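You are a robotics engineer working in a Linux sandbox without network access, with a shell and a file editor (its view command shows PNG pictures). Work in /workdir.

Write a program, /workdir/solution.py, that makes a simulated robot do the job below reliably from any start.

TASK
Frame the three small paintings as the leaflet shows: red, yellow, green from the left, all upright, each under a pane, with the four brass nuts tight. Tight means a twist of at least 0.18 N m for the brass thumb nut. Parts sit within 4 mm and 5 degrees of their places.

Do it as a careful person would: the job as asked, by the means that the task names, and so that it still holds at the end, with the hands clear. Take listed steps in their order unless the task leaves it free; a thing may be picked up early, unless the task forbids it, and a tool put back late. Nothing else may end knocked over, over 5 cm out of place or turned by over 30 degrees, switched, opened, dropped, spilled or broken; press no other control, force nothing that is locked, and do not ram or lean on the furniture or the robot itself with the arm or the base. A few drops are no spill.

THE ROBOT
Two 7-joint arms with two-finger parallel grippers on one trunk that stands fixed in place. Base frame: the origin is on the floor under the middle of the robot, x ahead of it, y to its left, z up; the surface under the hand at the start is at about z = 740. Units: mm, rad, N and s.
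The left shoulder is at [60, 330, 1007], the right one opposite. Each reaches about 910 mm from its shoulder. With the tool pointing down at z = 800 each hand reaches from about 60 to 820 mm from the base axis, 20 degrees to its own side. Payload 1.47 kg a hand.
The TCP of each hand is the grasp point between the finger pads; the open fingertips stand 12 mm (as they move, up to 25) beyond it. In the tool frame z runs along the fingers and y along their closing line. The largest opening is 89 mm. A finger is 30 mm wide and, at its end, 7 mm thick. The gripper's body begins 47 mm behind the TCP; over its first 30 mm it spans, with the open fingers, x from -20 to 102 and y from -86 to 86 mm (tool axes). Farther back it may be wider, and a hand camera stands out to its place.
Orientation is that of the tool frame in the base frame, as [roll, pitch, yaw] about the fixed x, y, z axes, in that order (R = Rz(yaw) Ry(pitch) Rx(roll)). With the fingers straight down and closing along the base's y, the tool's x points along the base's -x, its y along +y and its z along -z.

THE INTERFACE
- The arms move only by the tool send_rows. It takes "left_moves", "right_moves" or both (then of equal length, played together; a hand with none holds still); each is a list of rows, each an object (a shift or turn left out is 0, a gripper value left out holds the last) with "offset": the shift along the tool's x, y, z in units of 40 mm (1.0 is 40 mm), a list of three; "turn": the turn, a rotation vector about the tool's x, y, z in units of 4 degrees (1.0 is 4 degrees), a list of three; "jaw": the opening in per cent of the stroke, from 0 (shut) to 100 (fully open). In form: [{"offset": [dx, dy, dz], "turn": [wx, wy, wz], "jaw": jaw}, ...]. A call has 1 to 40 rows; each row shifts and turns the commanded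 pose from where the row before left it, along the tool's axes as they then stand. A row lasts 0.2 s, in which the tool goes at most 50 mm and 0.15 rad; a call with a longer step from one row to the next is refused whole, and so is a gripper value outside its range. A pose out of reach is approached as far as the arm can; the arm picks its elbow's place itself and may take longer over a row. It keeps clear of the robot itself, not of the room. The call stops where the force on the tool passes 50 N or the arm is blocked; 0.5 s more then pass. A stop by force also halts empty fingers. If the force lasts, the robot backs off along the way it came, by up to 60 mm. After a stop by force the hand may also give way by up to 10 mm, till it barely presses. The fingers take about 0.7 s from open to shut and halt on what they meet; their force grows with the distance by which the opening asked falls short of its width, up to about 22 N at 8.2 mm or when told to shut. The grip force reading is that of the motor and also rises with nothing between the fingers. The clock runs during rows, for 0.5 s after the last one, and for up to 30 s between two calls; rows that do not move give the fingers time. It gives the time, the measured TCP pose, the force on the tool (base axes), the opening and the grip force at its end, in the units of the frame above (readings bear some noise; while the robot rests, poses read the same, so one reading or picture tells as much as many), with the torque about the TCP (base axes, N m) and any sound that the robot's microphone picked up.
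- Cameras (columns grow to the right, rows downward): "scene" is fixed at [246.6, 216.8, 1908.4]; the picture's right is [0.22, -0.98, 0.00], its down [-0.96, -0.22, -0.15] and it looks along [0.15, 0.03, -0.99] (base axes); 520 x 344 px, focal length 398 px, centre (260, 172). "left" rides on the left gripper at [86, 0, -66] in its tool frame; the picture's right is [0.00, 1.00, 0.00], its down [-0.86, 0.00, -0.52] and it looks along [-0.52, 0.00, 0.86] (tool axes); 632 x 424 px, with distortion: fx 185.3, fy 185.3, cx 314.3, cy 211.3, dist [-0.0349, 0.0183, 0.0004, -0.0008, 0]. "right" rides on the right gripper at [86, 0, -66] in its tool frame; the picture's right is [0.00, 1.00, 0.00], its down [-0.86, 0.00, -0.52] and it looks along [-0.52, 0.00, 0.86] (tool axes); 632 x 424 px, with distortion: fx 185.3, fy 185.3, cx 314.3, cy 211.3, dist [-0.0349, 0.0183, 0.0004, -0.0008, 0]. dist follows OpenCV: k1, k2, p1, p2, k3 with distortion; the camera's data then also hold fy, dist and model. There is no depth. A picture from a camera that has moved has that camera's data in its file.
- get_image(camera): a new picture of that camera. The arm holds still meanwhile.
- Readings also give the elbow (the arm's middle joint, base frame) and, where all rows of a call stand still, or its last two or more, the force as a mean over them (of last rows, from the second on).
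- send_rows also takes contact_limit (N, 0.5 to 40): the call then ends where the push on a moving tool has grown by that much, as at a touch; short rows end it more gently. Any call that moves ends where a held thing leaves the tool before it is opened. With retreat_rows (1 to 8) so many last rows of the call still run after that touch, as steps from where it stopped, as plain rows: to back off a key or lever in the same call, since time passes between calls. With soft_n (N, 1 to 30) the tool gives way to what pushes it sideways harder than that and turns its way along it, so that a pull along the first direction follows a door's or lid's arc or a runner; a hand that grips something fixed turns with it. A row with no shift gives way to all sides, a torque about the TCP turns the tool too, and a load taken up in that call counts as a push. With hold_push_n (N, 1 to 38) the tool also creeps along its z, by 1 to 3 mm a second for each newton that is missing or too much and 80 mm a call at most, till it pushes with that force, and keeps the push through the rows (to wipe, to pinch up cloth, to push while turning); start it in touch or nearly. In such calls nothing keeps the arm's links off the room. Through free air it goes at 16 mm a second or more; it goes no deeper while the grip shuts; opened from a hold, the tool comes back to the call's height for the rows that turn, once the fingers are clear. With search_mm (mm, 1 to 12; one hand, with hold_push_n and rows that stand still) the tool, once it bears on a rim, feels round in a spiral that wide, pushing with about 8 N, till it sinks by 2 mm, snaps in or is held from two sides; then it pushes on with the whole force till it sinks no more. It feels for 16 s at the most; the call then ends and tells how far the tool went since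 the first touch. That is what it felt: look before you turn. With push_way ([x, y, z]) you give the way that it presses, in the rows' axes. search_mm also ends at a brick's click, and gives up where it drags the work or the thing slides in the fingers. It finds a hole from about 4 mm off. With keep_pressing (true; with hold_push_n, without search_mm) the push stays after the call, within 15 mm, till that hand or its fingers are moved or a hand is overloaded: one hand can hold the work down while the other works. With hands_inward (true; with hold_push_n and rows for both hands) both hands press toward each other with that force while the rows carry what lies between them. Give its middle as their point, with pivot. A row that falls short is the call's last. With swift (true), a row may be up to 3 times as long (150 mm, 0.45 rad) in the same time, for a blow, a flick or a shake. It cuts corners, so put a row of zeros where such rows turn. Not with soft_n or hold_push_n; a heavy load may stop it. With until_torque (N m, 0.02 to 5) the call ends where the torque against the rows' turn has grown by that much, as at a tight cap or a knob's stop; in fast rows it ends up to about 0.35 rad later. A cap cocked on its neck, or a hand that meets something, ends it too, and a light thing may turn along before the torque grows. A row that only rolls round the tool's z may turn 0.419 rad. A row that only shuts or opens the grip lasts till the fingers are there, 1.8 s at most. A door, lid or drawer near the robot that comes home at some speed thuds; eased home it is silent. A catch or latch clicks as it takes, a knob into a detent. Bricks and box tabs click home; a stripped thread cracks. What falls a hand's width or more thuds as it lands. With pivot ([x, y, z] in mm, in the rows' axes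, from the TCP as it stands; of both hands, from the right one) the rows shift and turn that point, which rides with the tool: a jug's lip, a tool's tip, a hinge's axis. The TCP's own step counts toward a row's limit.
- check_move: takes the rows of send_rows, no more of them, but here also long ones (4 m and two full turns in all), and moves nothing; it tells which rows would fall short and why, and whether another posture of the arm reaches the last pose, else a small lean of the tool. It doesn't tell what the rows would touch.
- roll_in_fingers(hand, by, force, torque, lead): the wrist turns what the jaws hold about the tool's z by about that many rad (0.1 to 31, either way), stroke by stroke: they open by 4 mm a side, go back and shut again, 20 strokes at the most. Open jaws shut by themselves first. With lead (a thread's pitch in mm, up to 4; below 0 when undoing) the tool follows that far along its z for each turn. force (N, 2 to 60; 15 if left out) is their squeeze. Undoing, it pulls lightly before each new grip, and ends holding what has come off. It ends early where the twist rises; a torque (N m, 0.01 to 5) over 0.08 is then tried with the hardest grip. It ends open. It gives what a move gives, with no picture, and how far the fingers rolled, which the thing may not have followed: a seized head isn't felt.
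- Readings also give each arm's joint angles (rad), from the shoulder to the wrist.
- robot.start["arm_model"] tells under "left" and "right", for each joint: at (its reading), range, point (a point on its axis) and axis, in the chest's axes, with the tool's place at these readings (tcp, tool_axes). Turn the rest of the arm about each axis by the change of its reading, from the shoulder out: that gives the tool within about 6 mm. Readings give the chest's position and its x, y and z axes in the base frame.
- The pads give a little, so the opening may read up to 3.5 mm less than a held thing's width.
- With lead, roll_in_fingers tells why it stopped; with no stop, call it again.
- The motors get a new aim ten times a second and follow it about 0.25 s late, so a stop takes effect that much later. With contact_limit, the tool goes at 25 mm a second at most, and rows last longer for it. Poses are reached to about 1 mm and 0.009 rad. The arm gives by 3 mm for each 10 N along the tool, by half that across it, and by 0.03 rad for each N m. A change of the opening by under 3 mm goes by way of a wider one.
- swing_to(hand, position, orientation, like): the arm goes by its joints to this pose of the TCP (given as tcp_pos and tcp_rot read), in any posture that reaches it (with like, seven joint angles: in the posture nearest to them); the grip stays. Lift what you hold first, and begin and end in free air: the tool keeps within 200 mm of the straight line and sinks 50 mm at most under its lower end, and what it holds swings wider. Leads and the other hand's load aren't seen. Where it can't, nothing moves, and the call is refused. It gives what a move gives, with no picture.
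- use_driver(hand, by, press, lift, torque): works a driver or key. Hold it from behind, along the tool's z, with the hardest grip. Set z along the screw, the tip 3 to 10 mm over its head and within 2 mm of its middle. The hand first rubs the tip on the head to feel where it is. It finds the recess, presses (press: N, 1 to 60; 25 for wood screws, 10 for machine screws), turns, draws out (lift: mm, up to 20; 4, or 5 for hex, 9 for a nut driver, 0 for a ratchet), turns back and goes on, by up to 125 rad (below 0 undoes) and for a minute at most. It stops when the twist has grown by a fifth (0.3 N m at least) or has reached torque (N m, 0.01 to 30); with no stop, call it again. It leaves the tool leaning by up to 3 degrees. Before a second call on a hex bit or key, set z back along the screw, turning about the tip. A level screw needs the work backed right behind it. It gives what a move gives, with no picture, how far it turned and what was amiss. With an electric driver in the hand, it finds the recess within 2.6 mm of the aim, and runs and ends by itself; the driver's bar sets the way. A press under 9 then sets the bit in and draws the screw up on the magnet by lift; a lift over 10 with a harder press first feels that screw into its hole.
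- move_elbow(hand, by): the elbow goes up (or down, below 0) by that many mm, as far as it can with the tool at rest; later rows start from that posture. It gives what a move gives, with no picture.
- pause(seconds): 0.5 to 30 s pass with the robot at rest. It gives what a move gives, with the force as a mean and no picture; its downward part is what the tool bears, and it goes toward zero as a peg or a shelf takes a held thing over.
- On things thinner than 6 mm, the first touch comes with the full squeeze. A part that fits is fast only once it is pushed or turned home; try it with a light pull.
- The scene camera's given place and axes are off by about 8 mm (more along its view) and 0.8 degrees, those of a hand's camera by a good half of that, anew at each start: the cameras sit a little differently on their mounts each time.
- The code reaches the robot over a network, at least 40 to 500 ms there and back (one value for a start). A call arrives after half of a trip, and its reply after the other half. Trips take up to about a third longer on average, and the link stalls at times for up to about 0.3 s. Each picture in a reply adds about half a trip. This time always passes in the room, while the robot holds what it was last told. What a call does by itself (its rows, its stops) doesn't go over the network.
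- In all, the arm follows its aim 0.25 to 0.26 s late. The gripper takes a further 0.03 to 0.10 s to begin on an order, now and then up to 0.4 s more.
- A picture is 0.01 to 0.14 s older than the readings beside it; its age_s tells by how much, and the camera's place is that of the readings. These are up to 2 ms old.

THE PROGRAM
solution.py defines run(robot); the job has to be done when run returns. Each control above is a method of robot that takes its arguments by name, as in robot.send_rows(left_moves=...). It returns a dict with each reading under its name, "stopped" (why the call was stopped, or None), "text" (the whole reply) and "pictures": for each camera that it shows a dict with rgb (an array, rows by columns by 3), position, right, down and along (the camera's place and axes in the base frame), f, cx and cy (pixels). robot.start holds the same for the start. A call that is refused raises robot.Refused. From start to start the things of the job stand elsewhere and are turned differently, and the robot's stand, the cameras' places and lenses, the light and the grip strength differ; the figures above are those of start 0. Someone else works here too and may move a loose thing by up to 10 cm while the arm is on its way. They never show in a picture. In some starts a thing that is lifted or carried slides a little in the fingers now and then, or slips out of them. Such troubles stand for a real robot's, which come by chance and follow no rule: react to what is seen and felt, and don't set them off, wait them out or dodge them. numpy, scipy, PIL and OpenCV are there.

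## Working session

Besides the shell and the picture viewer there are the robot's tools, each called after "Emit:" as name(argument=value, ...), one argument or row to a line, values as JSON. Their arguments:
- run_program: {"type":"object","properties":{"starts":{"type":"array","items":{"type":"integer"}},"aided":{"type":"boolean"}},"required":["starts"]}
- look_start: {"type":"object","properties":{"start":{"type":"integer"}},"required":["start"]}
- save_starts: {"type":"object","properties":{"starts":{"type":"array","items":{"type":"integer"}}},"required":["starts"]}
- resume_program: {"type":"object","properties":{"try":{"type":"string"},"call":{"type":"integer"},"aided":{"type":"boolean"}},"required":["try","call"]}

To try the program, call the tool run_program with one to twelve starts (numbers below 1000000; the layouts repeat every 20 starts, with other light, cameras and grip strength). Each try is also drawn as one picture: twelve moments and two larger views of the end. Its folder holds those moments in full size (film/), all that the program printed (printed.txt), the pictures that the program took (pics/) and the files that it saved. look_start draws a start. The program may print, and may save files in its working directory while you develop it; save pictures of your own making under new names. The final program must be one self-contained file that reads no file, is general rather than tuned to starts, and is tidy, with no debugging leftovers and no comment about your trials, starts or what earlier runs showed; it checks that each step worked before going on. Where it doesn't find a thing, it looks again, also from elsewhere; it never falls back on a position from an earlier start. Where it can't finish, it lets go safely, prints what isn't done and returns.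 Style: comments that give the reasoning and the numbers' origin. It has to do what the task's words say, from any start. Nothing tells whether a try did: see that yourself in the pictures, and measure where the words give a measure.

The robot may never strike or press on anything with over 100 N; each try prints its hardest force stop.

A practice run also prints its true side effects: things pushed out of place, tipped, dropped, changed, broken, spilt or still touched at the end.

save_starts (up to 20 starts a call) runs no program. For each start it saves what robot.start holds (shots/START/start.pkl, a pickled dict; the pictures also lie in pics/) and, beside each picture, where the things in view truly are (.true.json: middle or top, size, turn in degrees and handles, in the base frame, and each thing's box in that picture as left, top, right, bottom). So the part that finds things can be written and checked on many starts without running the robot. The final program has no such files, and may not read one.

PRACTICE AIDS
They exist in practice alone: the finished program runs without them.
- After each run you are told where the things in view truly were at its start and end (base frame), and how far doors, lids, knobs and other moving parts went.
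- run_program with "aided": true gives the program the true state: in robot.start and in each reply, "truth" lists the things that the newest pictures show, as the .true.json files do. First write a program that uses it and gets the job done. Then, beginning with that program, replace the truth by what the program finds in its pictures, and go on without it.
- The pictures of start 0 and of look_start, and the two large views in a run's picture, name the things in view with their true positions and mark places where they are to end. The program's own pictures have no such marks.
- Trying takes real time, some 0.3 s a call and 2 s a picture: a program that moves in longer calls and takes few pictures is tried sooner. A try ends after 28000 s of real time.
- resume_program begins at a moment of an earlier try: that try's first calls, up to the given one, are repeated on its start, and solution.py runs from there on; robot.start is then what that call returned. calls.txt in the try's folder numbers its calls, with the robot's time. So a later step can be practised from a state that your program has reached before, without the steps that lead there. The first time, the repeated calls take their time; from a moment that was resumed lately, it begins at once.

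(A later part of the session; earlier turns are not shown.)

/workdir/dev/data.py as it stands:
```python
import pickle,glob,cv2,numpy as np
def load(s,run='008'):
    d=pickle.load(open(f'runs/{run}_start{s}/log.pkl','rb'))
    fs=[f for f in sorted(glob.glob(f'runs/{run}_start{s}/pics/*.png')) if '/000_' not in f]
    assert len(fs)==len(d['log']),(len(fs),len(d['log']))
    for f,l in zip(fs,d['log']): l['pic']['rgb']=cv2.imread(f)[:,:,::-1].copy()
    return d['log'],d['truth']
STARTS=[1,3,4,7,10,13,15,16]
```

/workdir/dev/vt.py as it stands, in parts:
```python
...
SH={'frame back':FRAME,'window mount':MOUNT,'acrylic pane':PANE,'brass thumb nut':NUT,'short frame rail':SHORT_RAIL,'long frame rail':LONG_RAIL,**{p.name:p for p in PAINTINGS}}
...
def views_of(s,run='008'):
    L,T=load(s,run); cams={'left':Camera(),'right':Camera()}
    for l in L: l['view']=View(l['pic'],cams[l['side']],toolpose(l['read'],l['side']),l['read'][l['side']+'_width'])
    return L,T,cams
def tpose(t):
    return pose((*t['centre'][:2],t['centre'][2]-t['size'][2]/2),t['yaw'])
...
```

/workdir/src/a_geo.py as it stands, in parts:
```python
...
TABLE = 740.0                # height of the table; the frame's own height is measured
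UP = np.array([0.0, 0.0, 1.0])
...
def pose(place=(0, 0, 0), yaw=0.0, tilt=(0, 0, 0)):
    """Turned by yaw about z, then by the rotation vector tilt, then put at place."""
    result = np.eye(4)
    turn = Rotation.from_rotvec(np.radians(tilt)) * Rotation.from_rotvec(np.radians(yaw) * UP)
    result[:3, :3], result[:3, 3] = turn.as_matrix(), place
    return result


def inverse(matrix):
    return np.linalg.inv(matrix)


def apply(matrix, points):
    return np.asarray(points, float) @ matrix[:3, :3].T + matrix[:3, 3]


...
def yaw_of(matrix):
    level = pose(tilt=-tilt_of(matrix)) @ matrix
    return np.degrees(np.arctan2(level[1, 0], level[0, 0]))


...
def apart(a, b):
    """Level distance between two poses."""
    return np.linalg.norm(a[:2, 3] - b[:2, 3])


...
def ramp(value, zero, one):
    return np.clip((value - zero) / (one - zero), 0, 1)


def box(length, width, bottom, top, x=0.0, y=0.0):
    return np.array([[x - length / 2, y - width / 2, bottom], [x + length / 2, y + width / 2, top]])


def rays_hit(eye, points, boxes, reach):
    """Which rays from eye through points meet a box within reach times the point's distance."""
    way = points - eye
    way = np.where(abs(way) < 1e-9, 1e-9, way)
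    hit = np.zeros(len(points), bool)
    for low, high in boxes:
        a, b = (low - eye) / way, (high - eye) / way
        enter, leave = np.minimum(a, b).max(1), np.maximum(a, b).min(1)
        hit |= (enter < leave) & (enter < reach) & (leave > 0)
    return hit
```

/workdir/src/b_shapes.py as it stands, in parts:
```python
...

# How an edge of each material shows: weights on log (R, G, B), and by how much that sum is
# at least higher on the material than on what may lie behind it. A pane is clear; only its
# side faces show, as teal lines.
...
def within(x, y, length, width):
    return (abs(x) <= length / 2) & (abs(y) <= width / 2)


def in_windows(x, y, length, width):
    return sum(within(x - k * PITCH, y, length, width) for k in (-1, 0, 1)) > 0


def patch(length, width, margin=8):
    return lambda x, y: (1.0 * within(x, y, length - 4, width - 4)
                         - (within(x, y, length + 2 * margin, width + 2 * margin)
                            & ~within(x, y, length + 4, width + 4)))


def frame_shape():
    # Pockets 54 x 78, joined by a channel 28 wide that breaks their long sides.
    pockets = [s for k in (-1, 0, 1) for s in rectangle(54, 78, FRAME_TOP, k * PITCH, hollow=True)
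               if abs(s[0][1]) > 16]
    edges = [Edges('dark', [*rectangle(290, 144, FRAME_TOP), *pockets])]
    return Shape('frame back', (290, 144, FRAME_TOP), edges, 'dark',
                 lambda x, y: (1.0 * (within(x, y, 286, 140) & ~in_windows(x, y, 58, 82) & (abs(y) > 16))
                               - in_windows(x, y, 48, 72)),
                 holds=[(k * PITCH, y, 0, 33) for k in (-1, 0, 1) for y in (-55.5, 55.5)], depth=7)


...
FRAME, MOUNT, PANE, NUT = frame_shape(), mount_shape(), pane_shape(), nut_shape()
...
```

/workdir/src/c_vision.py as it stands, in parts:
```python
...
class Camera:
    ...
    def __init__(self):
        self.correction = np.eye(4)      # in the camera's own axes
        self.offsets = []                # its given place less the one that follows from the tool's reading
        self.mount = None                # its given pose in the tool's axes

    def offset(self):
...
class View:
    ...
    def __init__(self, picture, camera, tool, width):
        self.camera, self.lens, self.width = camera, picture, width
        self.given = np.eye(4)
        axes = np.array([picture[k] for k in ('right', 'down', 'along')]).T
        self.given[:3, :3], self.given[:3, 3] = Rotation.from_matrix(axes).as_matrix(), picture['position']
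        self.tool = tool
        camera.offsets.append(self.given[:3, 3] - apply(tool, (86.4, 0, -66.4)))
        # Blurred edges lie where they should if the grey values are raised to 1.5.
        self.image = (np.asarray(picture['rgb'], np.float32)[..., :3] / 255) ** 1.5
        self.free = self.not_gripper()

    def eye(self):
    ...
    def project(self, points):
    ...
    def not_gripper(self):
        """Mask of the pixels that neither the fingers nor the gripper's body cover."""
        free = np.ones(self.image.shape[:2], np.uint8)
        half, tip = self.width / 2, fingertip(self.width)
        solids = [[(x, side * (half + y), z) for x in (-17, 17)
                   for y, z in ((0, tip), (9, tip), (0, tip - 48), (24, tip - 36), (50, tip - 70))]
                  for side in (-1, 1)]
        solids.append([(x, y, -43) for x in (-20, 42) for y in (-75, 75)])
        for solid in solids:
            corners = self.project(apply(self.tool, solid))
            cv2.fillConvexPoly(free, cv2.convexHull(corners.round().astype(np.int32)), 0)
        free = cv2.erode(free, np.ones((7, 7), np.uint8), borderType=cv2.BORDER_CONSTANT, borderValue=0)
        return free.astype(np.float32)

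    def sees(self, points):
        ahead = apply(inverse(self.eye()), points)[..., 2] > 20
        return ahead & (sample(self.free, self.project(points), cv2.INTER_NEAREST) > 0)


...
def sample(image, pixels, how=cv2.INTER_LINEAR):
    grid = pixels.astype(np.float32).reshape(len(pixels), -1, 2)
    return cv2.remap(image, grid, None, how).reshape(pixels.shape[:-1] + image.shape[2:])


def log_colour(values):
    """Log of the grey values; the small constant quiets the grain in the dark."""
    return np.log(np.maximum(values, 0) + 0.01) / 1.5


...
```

```bash
cd /workdir
cat > src/d_search.py <<'EOF'
# ---------------------------------------------------------------------------
# Searching: colour maps, laid out as seen from above, and matched with stencils
# ---------------------------------------------------------------------------

def colour_maps(view):
    """For each material, how much each pixel looks like it (0 to 1).

    Colours are log ratios to the green table's, which takes out the light and the camera's cast.
    """
    logs = log_colour(cv2.GaussianBlur(view.image, (0, 0), 0.6))
    colour = np.dstack([logs[..., 1], logs[..., 0] - logs[..., 1], logs[..., 2] - logs[..., 1]])
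    light, red, blue = colour.transpose(2, 0, 1)
    table = (abs((red + blue) / 2 + 0.185) < 0.115) & (abs(red - blue) < 0.45) & (light > -1.15) & (view.free > 0)
    if table.sum() > 4000 or view.camera.table is None:
        view.camera.table = np.median(colour[table] if table.any() else colour.reshape(-1, 3), 0)
    light, red, blue = (colour - view.camera.table).astype(np.float32).transpose(2, 0, 1)
    grey, warm = (red + blue) / 2, red - blue
    lines = cv2.morphologyEx(-red, cv2.MORPH_TOPHAT, np.ones((7, 7), np.uint8))
    return {
        'table': ramp(abs(grey), 0.07, 0.035) * ramp(abs(warm), 0.2, 0.12) * ramp(light, -0.9, -0.7),
        'dark': ramp(light, -0.15, -0.4) * ramp(grey, 0.04, 0.08) * ramp(warm, 0.25, 0.12),
        'ivory': ramp(light, -0.05, 0.15) * ramp(grey, 0.02, 0.05) * ramp(warm, 0.3, 0.2),
        'wood': ramp(red, 0.2, 0.3) * ramp(red, 0.75, 0.6) * ramp(blue, -0.45, -0.3) * ramp(light, 0.3, 0.1),
        'brass': ramp(blue, -0.3, -0.55) * ramp(red, 0.08, 0.18),
        'red': ramp(red, 0.45, 0.62) * ramp(light, -1.1, -0.9),
        'yellow': ramp(blue, -0.4, -0.7) * ramp(red, 0.0, 0.1) * ramp(red, 0.6, 0.45),
        'green': ramp(red, 0.0, -0.12) * ramp(blue, -0.15, -0.35),
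        'teal': ramp(lines, 0.015, 0.06) * ramp(blue, -0.25, -0.1) * ramp(red, 0.25, 0.15),
    }


class Sheet:
    """A piece of a level plane, in square cells, and where the views show them."""

    def __init__(self, views, low, high, height, step, leaflet=None):
        self.views, self.step, self.low = views, step, np.array(low[:2], float)
        xs, ys = (np.arange(low[i], high[i], step) for i in (0, 1))
        self.points = np.stack(np.broadcast_arrays(xs[:, None], ys[None], height), -1).astype(float)
        self.pixels, self.weights = [view.project(self.points) for view in views], []
        for view in views:
            eye = view.eye()[:3, 3]
            seen = view.sees(self.points)
            if leaflet is not None:
                back = inverse(leaflet)
                hidden = rays_hit(apply(back, eye), apply(back, self.points.reshape(-1, 3)), [LEAFLET], 1)
                seen &= ~hidden.reshape(seen.shape)
            # The nearest, steepest view counts most.
            self.weights.append(seen * ((eye[2] - height) / np.linalg.norm(self.points - eye, axis=2)) ** 8)

    def layers(self, colour):
        return [sample(view.maps()[colour], pixels) * (weight > 0)
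                for view, pixels, weight in zip(self.views, self.pixels, self.weights)]

    def blend(self, colour):
        total = sum(layer * weight for layer, weight in zip(self.layers(colour), self.weights))
        return (total / np.maximum(sum(self.weights), 1e-12)).astype(np.float32)

    def cells(self, points):
        """Points as OpenCV wants them for drawing on a layer."""
        return ((np.asarray(points)[:, :2] - self.low) / self.step)[:, ::-1].round().astype(np.int32)

    def polygon(self, points):
        mask = np.zeros(self.points.shape[:2], np.uint8)
        return cv2.fillConvexPoly(mask, cv2.convexHull(self.cells(points)), 1) > 0

    def match(self, layer, stencil, size, yaws):
        """For each cell the best score of the stencil centred there, and the yaw it had.

        The score is the layer's mean on the stencil's plus side less that on its minus side.
        """
        count = int(size / self.step) + 1
        x, y = np.mgrid[-count:count + 1, -count:count + 1] * self.step
        best, best_yaw = np.full(layer.shape, -np.inf), np.zeros(layer.shape)
        for yaw in yaws:
            c, s = np.cos(np.radians(yaw)), np.sin(np.radians(yaw))
            kernel = stencil(c * x + s * y, c * y - s * x)
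            plus, minus = np.maximum(kernel, 0), np.maximum(-kernel, 0)
            kernel = plus / plus.sum() - minus / max(minus.sum(), 1)
            score = cv2.filter2D(layer, -1, kernel.astype(np.float32), borderType=cv2.BORDER_CONSTANT)
            best_yaw[score > best] = yaw
            best = np.maximum(best, score)
        return best, best_yaw


def candidates(shape, sheet, allowed, count):
    """The likeliest level poses of a shape on the sheet, best first, with their scores."""
    reach = np.hypot(*shape.size[:2]) / 2
    # Yaws so close that the corners are at most 2.5 mm, or a fortieth of the length, off.
    yaws = [0] if shape is NUT else np.arange(-90, 90, np.degrees(max(4, reach / 20) / reach))
    score, yaw = sheet.match(sheet.blend(shape.colour) * allowed, shape.stencil, reach + 24, yaws)
    for _ in range(count):
        cell = np.unravel_index(score.argmax(), score.shape)
        where = pose(sheet.points[cell] - shape.size[2] * UP, yaw[cell])
        yield score[cell], where
        score[sheet.polygon(corners(where, shape.solid * (1.6, 1.6, 1)))] = -np.inf


def find_leaflet(views, frame):
    """The leaflet's pose, from its foot: paper behind a line, the table before it and beside it."""
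    far = corners(frame, FRAME.solid)[:, 0].max()
    sheet = Sheet(views, (far - 100, -450), (far + 350, 800), TABLE + 4, 2.0)
    paper = sheet.blend('ivory') - sheet.blend('table') - sheet.blend('dark') / 2

    def foot(x, y):
        return (1.0 * within(x - 8, y, 14, 416) - within(x + 8, y, 14, 416)
                - 4.0 * within(x - 6, abs(y) - 232, 12, 24))

    score, yaw = sheet.match(paper, foot, 250, np.arange(-20, 20.1, 1.0))
    score[sheet.points[..., 0] < far - 30] = -np.inf
    cell = np.unravel_index(score.argmax(), score.shape)
    return score[cell], pose(sheet.points[cell], yaw[cell]) @ pose(tilt=(0, LEAFLET_LEAN, 0))


def bare_table(sheet):
    """Where some view sees the table itself; specks and scribbles on it are passed over."""
    bare = (np.max(sheet.layers('table'), 0) > 0.5).astype(np.uint8)
    for operation, size in ((cv2.MORPH_OPEN, 2), (cv2.MORPH_CLOSE, 5), (cv2.MORPH_OPEN, 5)):
        bare = cv2.morphologyEx(bare, operation, np.ones((size, size), np.uint8))
    return bare
EOF
python - <<'EOF'
import re
p='/workdir/src/a_geo.py'; s=open(p).read()
s=s.replace('''def rays_hit(''','''def corners(where, solid):
    return apply(where, list(itertools.product(*solid.T)))


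def rays_hit(''')
open(p,'w').write(s)
p='/workdir/src/b_shapes.py'; s=open(p).read()
s=s.replace('''
# How an edge of each''','''# The leaflet is an A3 card that leans back; its origin is the middle of its foot. The box is
# 10 mm too large each way, and thick enough to take in the stand behind the card.
LEAFLET, LEAFLET_LEAN = box(60, 440, -10, 307, x=30), 30.0

# How an edge of each''')
s=s.replace('''def patch(length, width, margin=8):
    return lambda x, y: (1.0 * within(x, y, length - 4, width - 4)
                         - (within(x, y, length + 2 * margin, width + 2 * margin)
                            & ~within(x, y, length + 4, width + 4)))
''','''def patch(length, width):
    """A filled oblong in a clear border, whose ends count as much as its sides."""
    return lambda x, y: (1.0 * within(x, y, length - 4, width - 4)
                         - within(x, abs(y) - width / 2 - 7, length, 8) / length * width
                         - within(abs(x) - length / 2 - 7, y, 8, width))
''')
s=s.replace('''                 lambda x, y: (1.0 * (within(x, y, 286, 140) & ~in_windows(x, y, 58, 82) & (abs(y) > 16))
                               - in_windows(x, y, 48, 72)),''','''                 lambda x, y: (1.0 * (within(x, y, 286, 140) & ~in_windows(x, y, 58, 82) & (abs(y) > 16))
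                               - in_windows(x, y, 48, 72) - (within(x, y, 322, 176) & ~within(x, y, 302, 156))),''')
open(p,'w').write(s)
p='/workdir/src/c_vision.py'; s=open(p).read()
s=s.replace('''        self.mount = None                # its given pose in the tool's axes
''','''        self.table = None                # the table's colour in its latest picture that showed enough of it
''')
s=s.replace('''        self.free = self.not_gripper()
''','''        self.free, self.colours = self.not_gripper(), None

    def maps(self):
        self.colours = self.colours or colour_maps(self)
        return self.colours
''')
s=s.replace('''            corners = self.project(apply(self.tool, solid))
            cv2.fillConvexPoly(free, cv2.convexHull(corners.round().astype(np.int32)), 0)''','''            outline = self.project(apply(self.tool, solid))
            cv2.fillConvexPoly(free, cv2.convexHull(outline.round().astype(np.int32)), 0)''')
open(p,'w').write(s)
EOF
cat > dev/t7.py <<'EOF'
exec(open('dev/vt.py').read())
ims=[]
for s in STARTS:
    L,T,cams=views_of(s); t0=time.time()
    V=[l['view'] for l in L if l['name']=='survey']
    lo,hi=(180,-620),(950,900)
    sh=Sheet(V,lo,hi,TABLE,2.0); bare=bare_table(sh)
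    n,lab,st,_=cv2.connectedComponentsWithStats(bare); big=np.isin(lab,[k for k in range(1,n) if st[k,4]>1500])
    hull=sh.points[big][::7]
    fs=Sheet(V,lo,hi,TABLE+24,2.0); on=fs.polygon(hull)
    (sc,fr),(sc2,_)=candidates(FRAME,fs,on,2)
    ls,leaf=find_leaflet(V,fr)
    out='%d frame %.2f(%.2f) leaflet %.2f %s %.0f gap %.0f |'%(s,sc,sc2,ls,leaf[:2,3],yaw_of(leaf),min(apply(inverse(pose(leaf[:3,3],yaw_of(leaf))),corners(fr,FRAME.solid))[:,0]*-1))
    im=np.dstack([bare*100+on*60]*3).astype(np.uint8)
    for name,shp in SH.items():
        ts=[t for t in T if t['name']==name]
        st=Sheet(V,lo,hi,TABLE+(24 if shp is FRAME else 18),2.0,leaf)
        out+=' '+name[:5]
        for k,(sc,w) in enumerate(candidates(shp,st,on,len(ts)+1)):
            d=min(apart(w,tpose(t)) for t in ts)
            out+=' %.2f/%d'%(sc,d) if k<len(ts) else ' (%.2f)'%sc
            if k<len(ts): cv2.polylines(im,[cv2.convexHull(st.cells(corners(w,shp.solid)))],True,(255,0,0))
    cv2.line(im,*map(tuple,sh.cells(apply(leaf,[(0,-210,0),(0,210,0)])).tolist()),(0,255,0),1)
    print(out,'%.0fs'%(time.time()-t0)); ims.append(im[::-1,::-1])
sheet(ims,2)
EOF
python dev/t7.py
```

```text
1 frame 0.88(0.54) leaflet 1.74 [790. 118.] -2 gap 75 | frame 0.88/6 (0.54) windo 0.98/5 (0.23) acryl 0.86/8 0.70/9 0.45/4 (0.39) brass 0.88/2 0.87/3 0.86/6 0.55/63 (0.53) short 0.91/8 0.90/2 (0.76) long  0.96/6 0.95/2 (0.45) red p 0.68/5 (0.09) yello 0.55/4 (0.23) green 0.65/5 (0.09) 23s
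3 frame 0.94(0.66) leaflet 1.85 [869.23 176.  ] -9 gap 104 | frame 0.94/3 (0.66) windo 0.99/6 (0.23) acryl 0.87/4 0.65/4 0.58/100 (0.46) brass 0.97/5 0.93/4 0.92/4 0.85/2 (0.53) short 0.99/2 0.99/5 (0.77) long  0.98/10 0.92/11 (0.64) red p 0.65/8 (0.10) yello 0.55/6 (0.16) green 0.65/5 (0.09) 23s
4 frame 0.85(0.51) leaflet 1.67 [701.57 106.  ] 7 gap 99 | frame 0.85/4 (0.51) windo 1.00/5 (0.21) acryl 0.45/8 0.33/8 0.26/58 (0.25) brass 0.96/9 0.95/10 0.91/8 0.90/8 (0.53) short 0.94/8 0.94/10 (0.76) long  0.97/10 0.95/7 (0.48) red p 0.63/9 (0.10) yello 0.55/6 (0.15) green 0.58/6 (0.09) 24s
7 frame 0.79(0.46) leaflet 1.57 [762.  16.] 1 gap 111 | frame 0.79/4 (0.46) windo 0.99/5 (0.21) acryl 0.68/9 0.52/9 0.41/10 (0.34) brass 0.97/13 0.93/12 0.92/4 0.91/6 (0.53) short 0.93/8 0.78/5 (0.76) long  0.95/6 0.91/5 (0.51) red p 0.61/8 (0.11) yello 0.48/7 (0.24) green 0.65/9 (0.11) 23s
10 frame 0.93(0.65) leaflet 1.80 [857.73  98.  ] -3 gap 54 | frame 0.93/3 (0.65) windo 0.99/5 (0.27) acryl 0.70/6 0.52/6 0.52/6 (0.24) brass 0.94/7 0.92/7 0.92/7 0.89/8 (0.53) short 0.94/5 0.93/4 (0.77) long  0.92/10 0.91/7 (0.49) red p 0.68/9 (0.09) yello 0.52/9 (0.25) green 0.67/9 (0.09) 24s
13 frame 0.96(0.63) leaflet 1.89 [791.97 160.  ] 6 gap 72 | frame 0.96/2 (0.63) windo 0.99/1 (0.24) acryl 0.93/2 0.87/106 0.78/2 (0.46) brass 0.97/4 0.95/4 0.92/3 0.55/82 (0.47) short 1.00/4 0.89/1 (0.75) long  0.98/6 0.89/3 (0.67) red p 0.74/1 (0.08) yello 0.62/1 (0.16) green 0.70/4 (0.08) 23s
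15 frame 0.95(0.67) leaflet 1.84 [860. 254.] -8 gap 191 | frame 0.95/4 (0.67) windo 1.00/5 (0.23) acryl 0.95/4 0.71/4 0.60/4 (0.28) brass 0.98/3 0.95/1 0.92/2 0.92/6 (0.21) short 0.99/3 0.94/4 (0.75) long  0.94/6 0.88/5 (0.59) red p 0.74/5 (0.05) yello 0.33/5 (0.16) green 0.65/5 (0.10) 24s
16 frame 0.89(0.53) leaflet 1.82 [661.04  92.  ] 2 gap 59 | frame 0.89/2 (0.53) windo 0.95/2 (0.22) acryl 0.48/0 0.39/1 0.23/104 (0.22) brass 0.93/11 0.86/6 0.71/10 0.57/62 (0.54) short 0.92/5 0.91/12 (0.76) long  0.95/2 0.94/7 (0.53) red p 0.70/3 (0.09) yello 0.64/4 (0.16) green 0.68/2 (0.09) 23s
```

View /workdir/view/t.png

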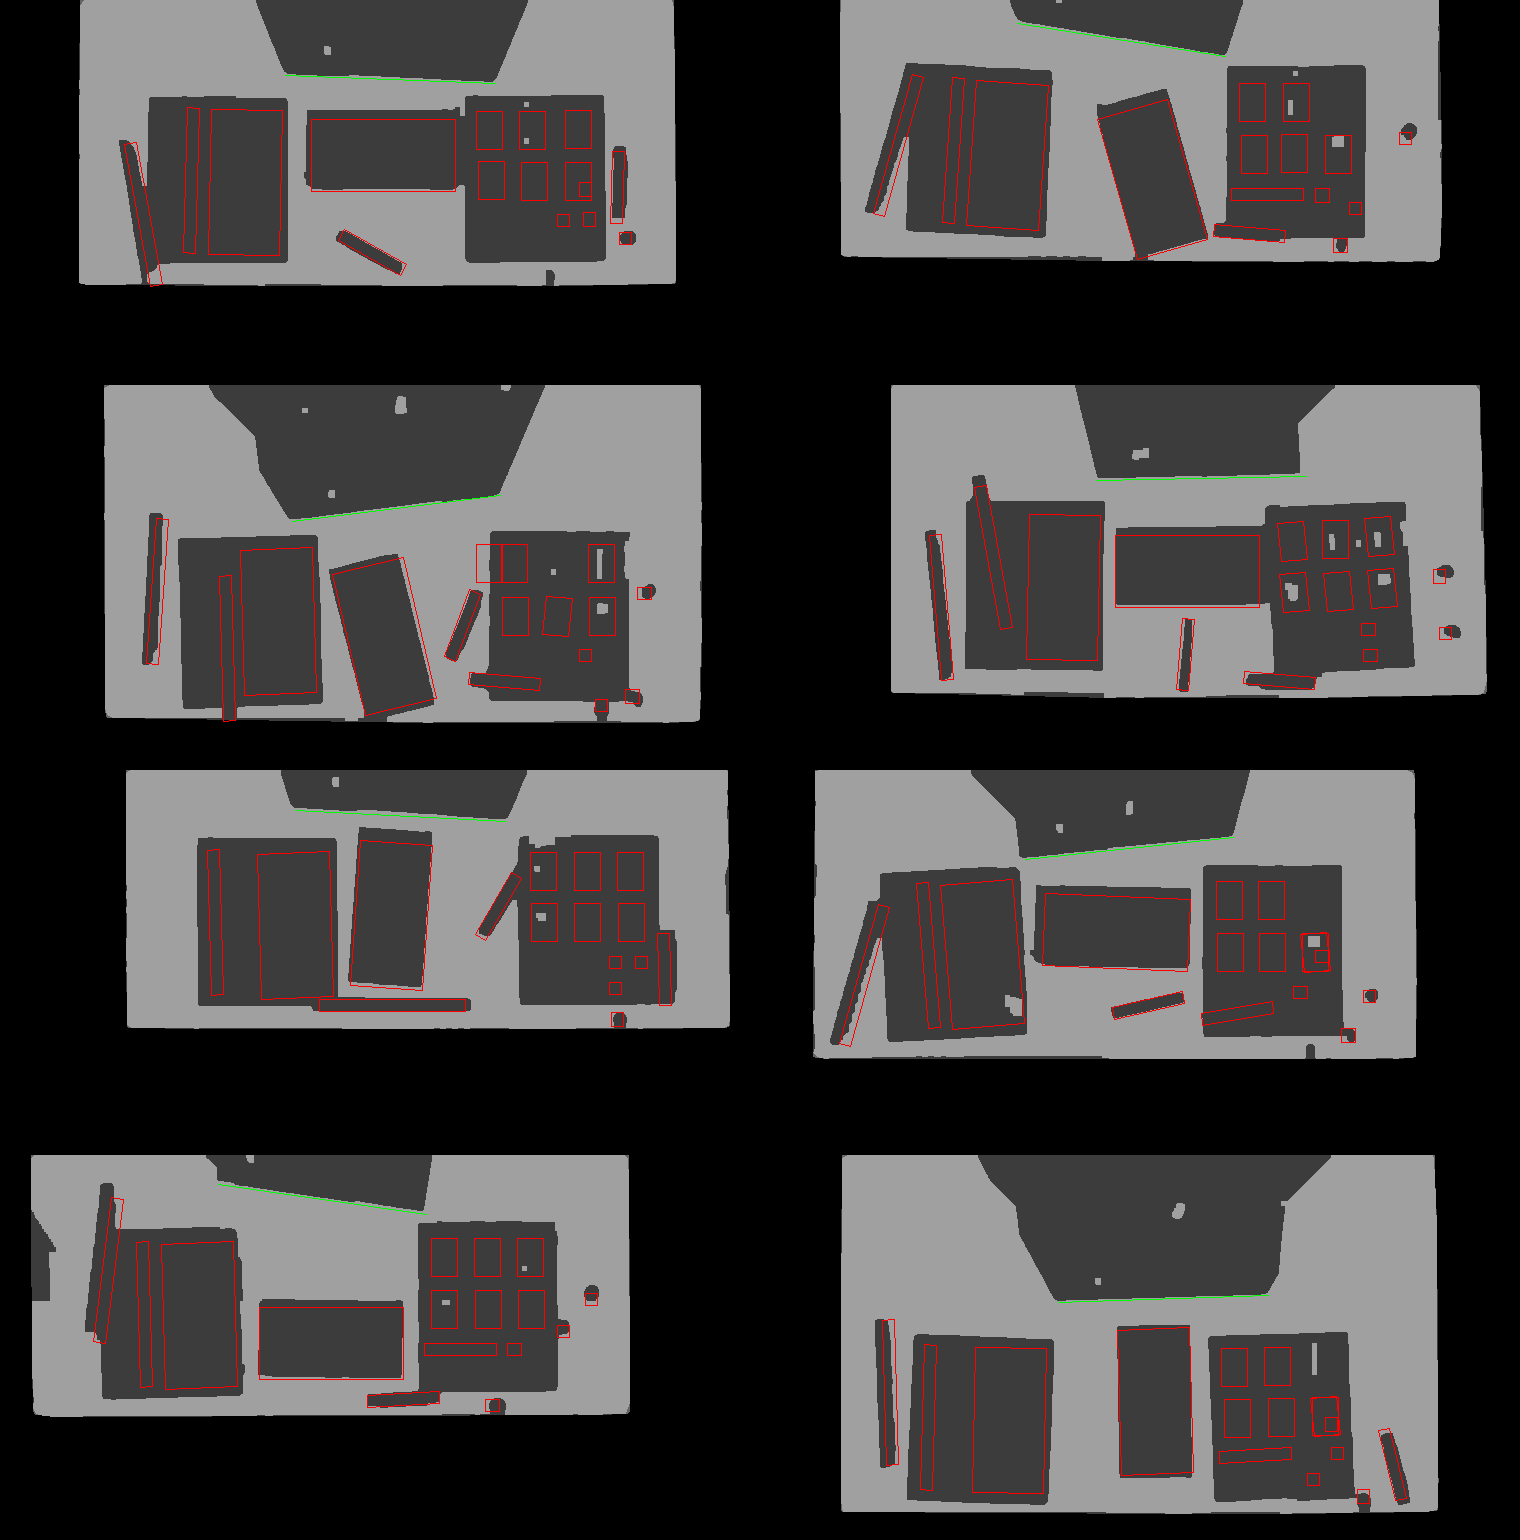

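```bash
cd /workdir && python - <<'EOF'
import pickle,numpy as np
for s in range(0,20):
    d=pickle.load(open(f'shots/{s}/start.pkl','rb'))
    print(s,d['chest position'],d['chest axes'][0],d['left_tcp_pos'],np.round(d['left_joint angles'],1),d['right_tcp_pos'],np.round(d['right_joint angles'],1))
print([k for k in d])
EOF
grep -h -i -E "left the|stopped|roll" runs/006_start0/printed.txt runs/007_start0/printed.txt runs/011_start0/printed.txt | cut -c1-420 | sort -u -k1,1 | head -12; grep -h -o "stopped[^\[]*" runs/*/printed.txt | sed 's/[0-9]\+/N/g' | sort | uniq -c
```

```text
0 [-0.1, 0.0, 1007.0] [1.0, 0.0004, 0.0] [409.6, 215.8, 1039.3] [ 0.7 -0.4 -0.3  2.2 -0.1  1.3 -2.7] [419.4, -196.1, 1085.2] [ 1.4 -0.5 -0.8  2.  -0.4  1.5 -2.4]
1 [-0.1, -0.1, 1007.0] [1.0, 0.0004, 0.0] [447.1, 119.0, 1029.7] [ 0.7 -0.1 -0.2  2.  -0.   1.3 -2.6] [412.4, -209.9, 1071.2] [ 1.4 -0.6 -0.8  2.1 -0.4  1.5 -2.4]
2 [0.0, 0.3, 1007.0] [1.0, 0.0004, 0.0] [431.7, 166.4, 1004.8] [ 0.7 -0.2 -0.2  2.2 -0.1  1.2 -2.7] [457.1, -230.7, 1015.1] [ 1.6 -0.7 -1.1  2.1 -0.6  1.4 -2.4]
3 [-0.0, -0.2, 1007.0] [1.0, 0.0004, 0.0] [425.3, 182.6, 1066.0] [ 0.7 -0.3 -0.3  2.1 -0.1  1.4 -2.7] [438.2, -233.3, 992.2] [ 1.5 -0.6 -1.   2.2 -0.5  1.3 -2.4]
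4 [0.1, 0.0, 1007.1] [1.0, 0.0004, 0.0] [454.3, 88.6, 997.1] [ 0.5 -0.   0.1  2.   0.   1.2 -2.6] [381.6, -261.8, 1094.3] [ 1.3 -0.8 -0.7  2.1 -0.5  1.6 -2.4]
5 [0.1, 0.1, 1007.0] [1.0, 0.0004, 0.0] [423.5, 186.8, 1032.5] [ 0.7 -0.3 -0.3  2.2 -0.1  1.3 -2.7] [391.3, -246.6, 1051.8] [ 1.3 -0.7 -0.8  2.2 -0.5  1.5 -2.4]
6 [0.0, 0.2, 1007.0] [1.0, 0.0004, 0.0] [440.4, 142.1, 1040.2] [ 0.7 -0.2 -0.2  2.  -0.   1.3 -2.6] [434.7, -159.5, 1061.0] [ 1.5 -0.4 -0.9  2.  -0.3  1.4 -2.4]
7 [0.1, -0.1, 1007.0] [1.0, 0.0, 0.0] [510.9, 93.3, 992.9] [ 0.1  0.1  0.4  1.8 -0.1  1.2 -2.6] [449.7, -345.8, 1056.5] [-1.1 -0.5  0.8  2.1  0.4  1.4  2.8]
8 [-0.2, -0.0, 1007.1] [1.0, 0.0004, 0.0] [408.6, 217.0, 1093.9] [ 0.9 -0.4 -0.5  2.  -0.2  1.5 -2.6] [416.5, -202.2, 1071.0] [ 1.4 -0.6 -0.8  2.1 -0.4  1.5 -2.4]
9 [-0.1, 0.0, 1007.1] [1.0, 0.0004, 0.0] [435.7, 156.0, 996.3] [ 0.7 -0.2 -0.2  2.2 -0.1  1.2 -2.7] [407.5, -219.3, 1026.2] [ 1.4 -0.6 -0.8  2.2 -0.5  1.4 -2.4]
10 [-0.1, -0.1, 1006.9] [1.0, 0.0004, 0.0] [390.4, 30.9, 1065.0] [ 0.6 -0.1  0.2  1.9  0.   1.4 -2.4] [384.7, -257.5, 1094.3] [ 1.3 -0.7 -0.7  2.1 -0.5  1.6 -2.4]
11 [-0.2, 0.0, 1007.1] [1.0, 0.0004, 0.0] [444.0, 210.2, 1008.2] [ 0.6 -0.3 -0.3  2.2 -0.1  1.2 -2.8] [419.3, -195.7, 1009.5] [ 1.4 -0.5 -0.9  2.2 -0.4  1.3 -2.4]
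12 [-0.1, 0.0, 1006.9] [1.0, 0.0, 0.0] [418.2, 264.9, 1032.4] [ 1.  -0.5 -0.7  2.2 -0.3  1.3 -2.7] [452.9, -95.3, 1053.4] [ 0.5 -0.1  0.   1.9  0.   1.3 -2.6]
13 [-0.0, -0.2, 1007.0] [1.0, 0.0004, 0.0] [419.5, 195.2, 1087.5] [ 0.7 -0.3 -0.3  2.  -0.1  1.4 -2.7] [428.6, -174.9, 1056.2] [ 1.5 -0.5 -0.9  2.  -0.3  1.4 -2.4]
14 [-0.1, 0.2, 1007.1] [1.0, 0.0004, 0.0] [444.6, 127.9, 1042.1] [ 0.9 -0.2 -0.4  2.  -0.1  1.3 -2.6] [421.4, -191.2, 1085.7] [ 1.4 -0.5 -0.8  2.  -0.4  1.5 -2.4]
15 [0.1, 0.0, 1006.9] [1.0, 0.0004, 0.0] [414.3, 206.2, 1031.7] [ 0.7 -0.4 -0.3  2.2 -0.1  1.3 -2.7] [437.6, -150.4, 1012.0] [ 1.5 -0.3 -0.9  2.1 -0.3  1.3 -2.5]
16 [0.1, -0.0, 1007.0] [1.0, 0.0004, 0.0] [429.9, 171.5, 1058.7] [ 0.7 -0.3 -0.2  2.  -0.1  1.4 -2.7] [401.7, -229.9, 1058.0] [ 1.3 -0.7 -0.8  2.2 -0.4  1.5 -2.4]
17 [-0.1, -0.0, 1007.0] [1.0, 0.0004, 0.0] [444.0, 130.5, 1010.3] [ 0.8 -0.2 -0.3  2.1 -0.   1.2 -2.6] [410.6, -213.0, 1030.7] [ 1.4 -0.6 -0.8  2.2 -0.4  1.4 -2.4]
18 [-0.1, -0.0, 1007.1] [1.0, 0.0004, 0.0] [428.4, 175.4, 1063.0] [ 0.7 -0.3 -0.2  2.  -0.1  1.4 -2.7] [421.8, -190.3, 1061.3] [ 1.4 -0.5 -0.8  2.1 -0.4  1.4 -2.4]
19 [-0.1, 0.2, 1006.9] [1.0, 0.0004, 0.0] [423.9, 185.2, 1084.0] [ 0.7 -0.3 -0.2  2.  -0.1  1.4 -2.7] [425.7, -181.7, 1065.9] [ 1.4 -0.5 -0.8  2.  -0.4  1.4 -2.4]
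['stopped', 'text', 'clock', 'left_tcp_pos', 'left_tcp_rot', 'left_wrist_force', 'left_torque', 'left_width', 'left_gripper_force', 'left_joint angles', 'left_elbow', 'right_tcp_pos', 'right_tcp_rot', 'right_wrist_force', 'right_torque', 'right_width', 'right_gripper_force', 'right_joint angles', 'right_elbow', 'chest position', 'chest axes', 'pictures', 'arm_model']
     ['stops so far: 2, the hardest at 50 N', 'fingers rolled: 0.0', 'strokes: 0', 'stopped: the jaws are shut, and hold nothing']
     ['the left forearm leant on something, up to 46 N', 'hardest press of base, trunk or arm so far: 88 N', 'stops so far: 3, the hardest at 50 N', 'fingers rolled: 0.0']
fingers rolled: 12.008
go t 18.9 at [494.1 169.1 786.9] err [ 0.08 -0.38 -0.  ] [ 0.   -0.03 -0.14] w 52.7 0.0 F [-0.2, 0.7, 1.3] [0.0, -0.02, 0.0] stopped in row 8 (left hand): the force on the tool changed by as much as was asked; the commanded pose now li []
roll 1.0 {} j7 0.934 -> 0.93 dt 2.1 [357.5 215.8 828. ] 0.0 the jaws are shut, and hold nothing {'stopped': 'the jaws are shut, and hold nothing', 'clock': 260.2, 'stops so far': '2, the hardest at 50 N', 'fingers rolled': 0.0, 'strokes': 0}
      3 stopped in row N (left hand): the force on the tool changed by as much as was asked; the commanded pose now l 
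      4 stopped in row N (left hand): the force on the tool changed by as much as was asked; the commanded pose now li 
      8 stopped in row N (left hand): the force on the tool changed by as much as was asked; the commanded pose now lies on the row's line, as far along as the tool got
      1 stopped in row N (left hand): the held thing left the tool; the commanded pose is now the measured one 
     16 stopped in row N (right hand): the force on the tool changed
      3 stopped': 'the jaws are shut, and hold nothing', 'clock': N.N, 'stops so far': 'N, the hardest at N N', 'fingers rolled': N.N, 'strokes': N}
      4 stopped': 'the jaws are shut, and hold nothing', 'clock': N.N, 'the left forearm leant on something, up to N N': '', 'hardest press of base, trunk or arm so far': 'N N', 'stops so far': 'N, the hardest at N N', 'fingers rolled': N.N, 'strokes': N}
     12 stopped': None, 'text': 'every row is in reach', 'every row is in reach': '', 'pictures': {}}
      6 stopped': None, 'text': 'left hand would fall short: row N (row N: the arm is stretched; short by N.N mm and N.N rad; no clear posture reaches the last pose from here; it does with the tool turned by 
      3 stopped: the jaws are shut, and hold nothing']
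```

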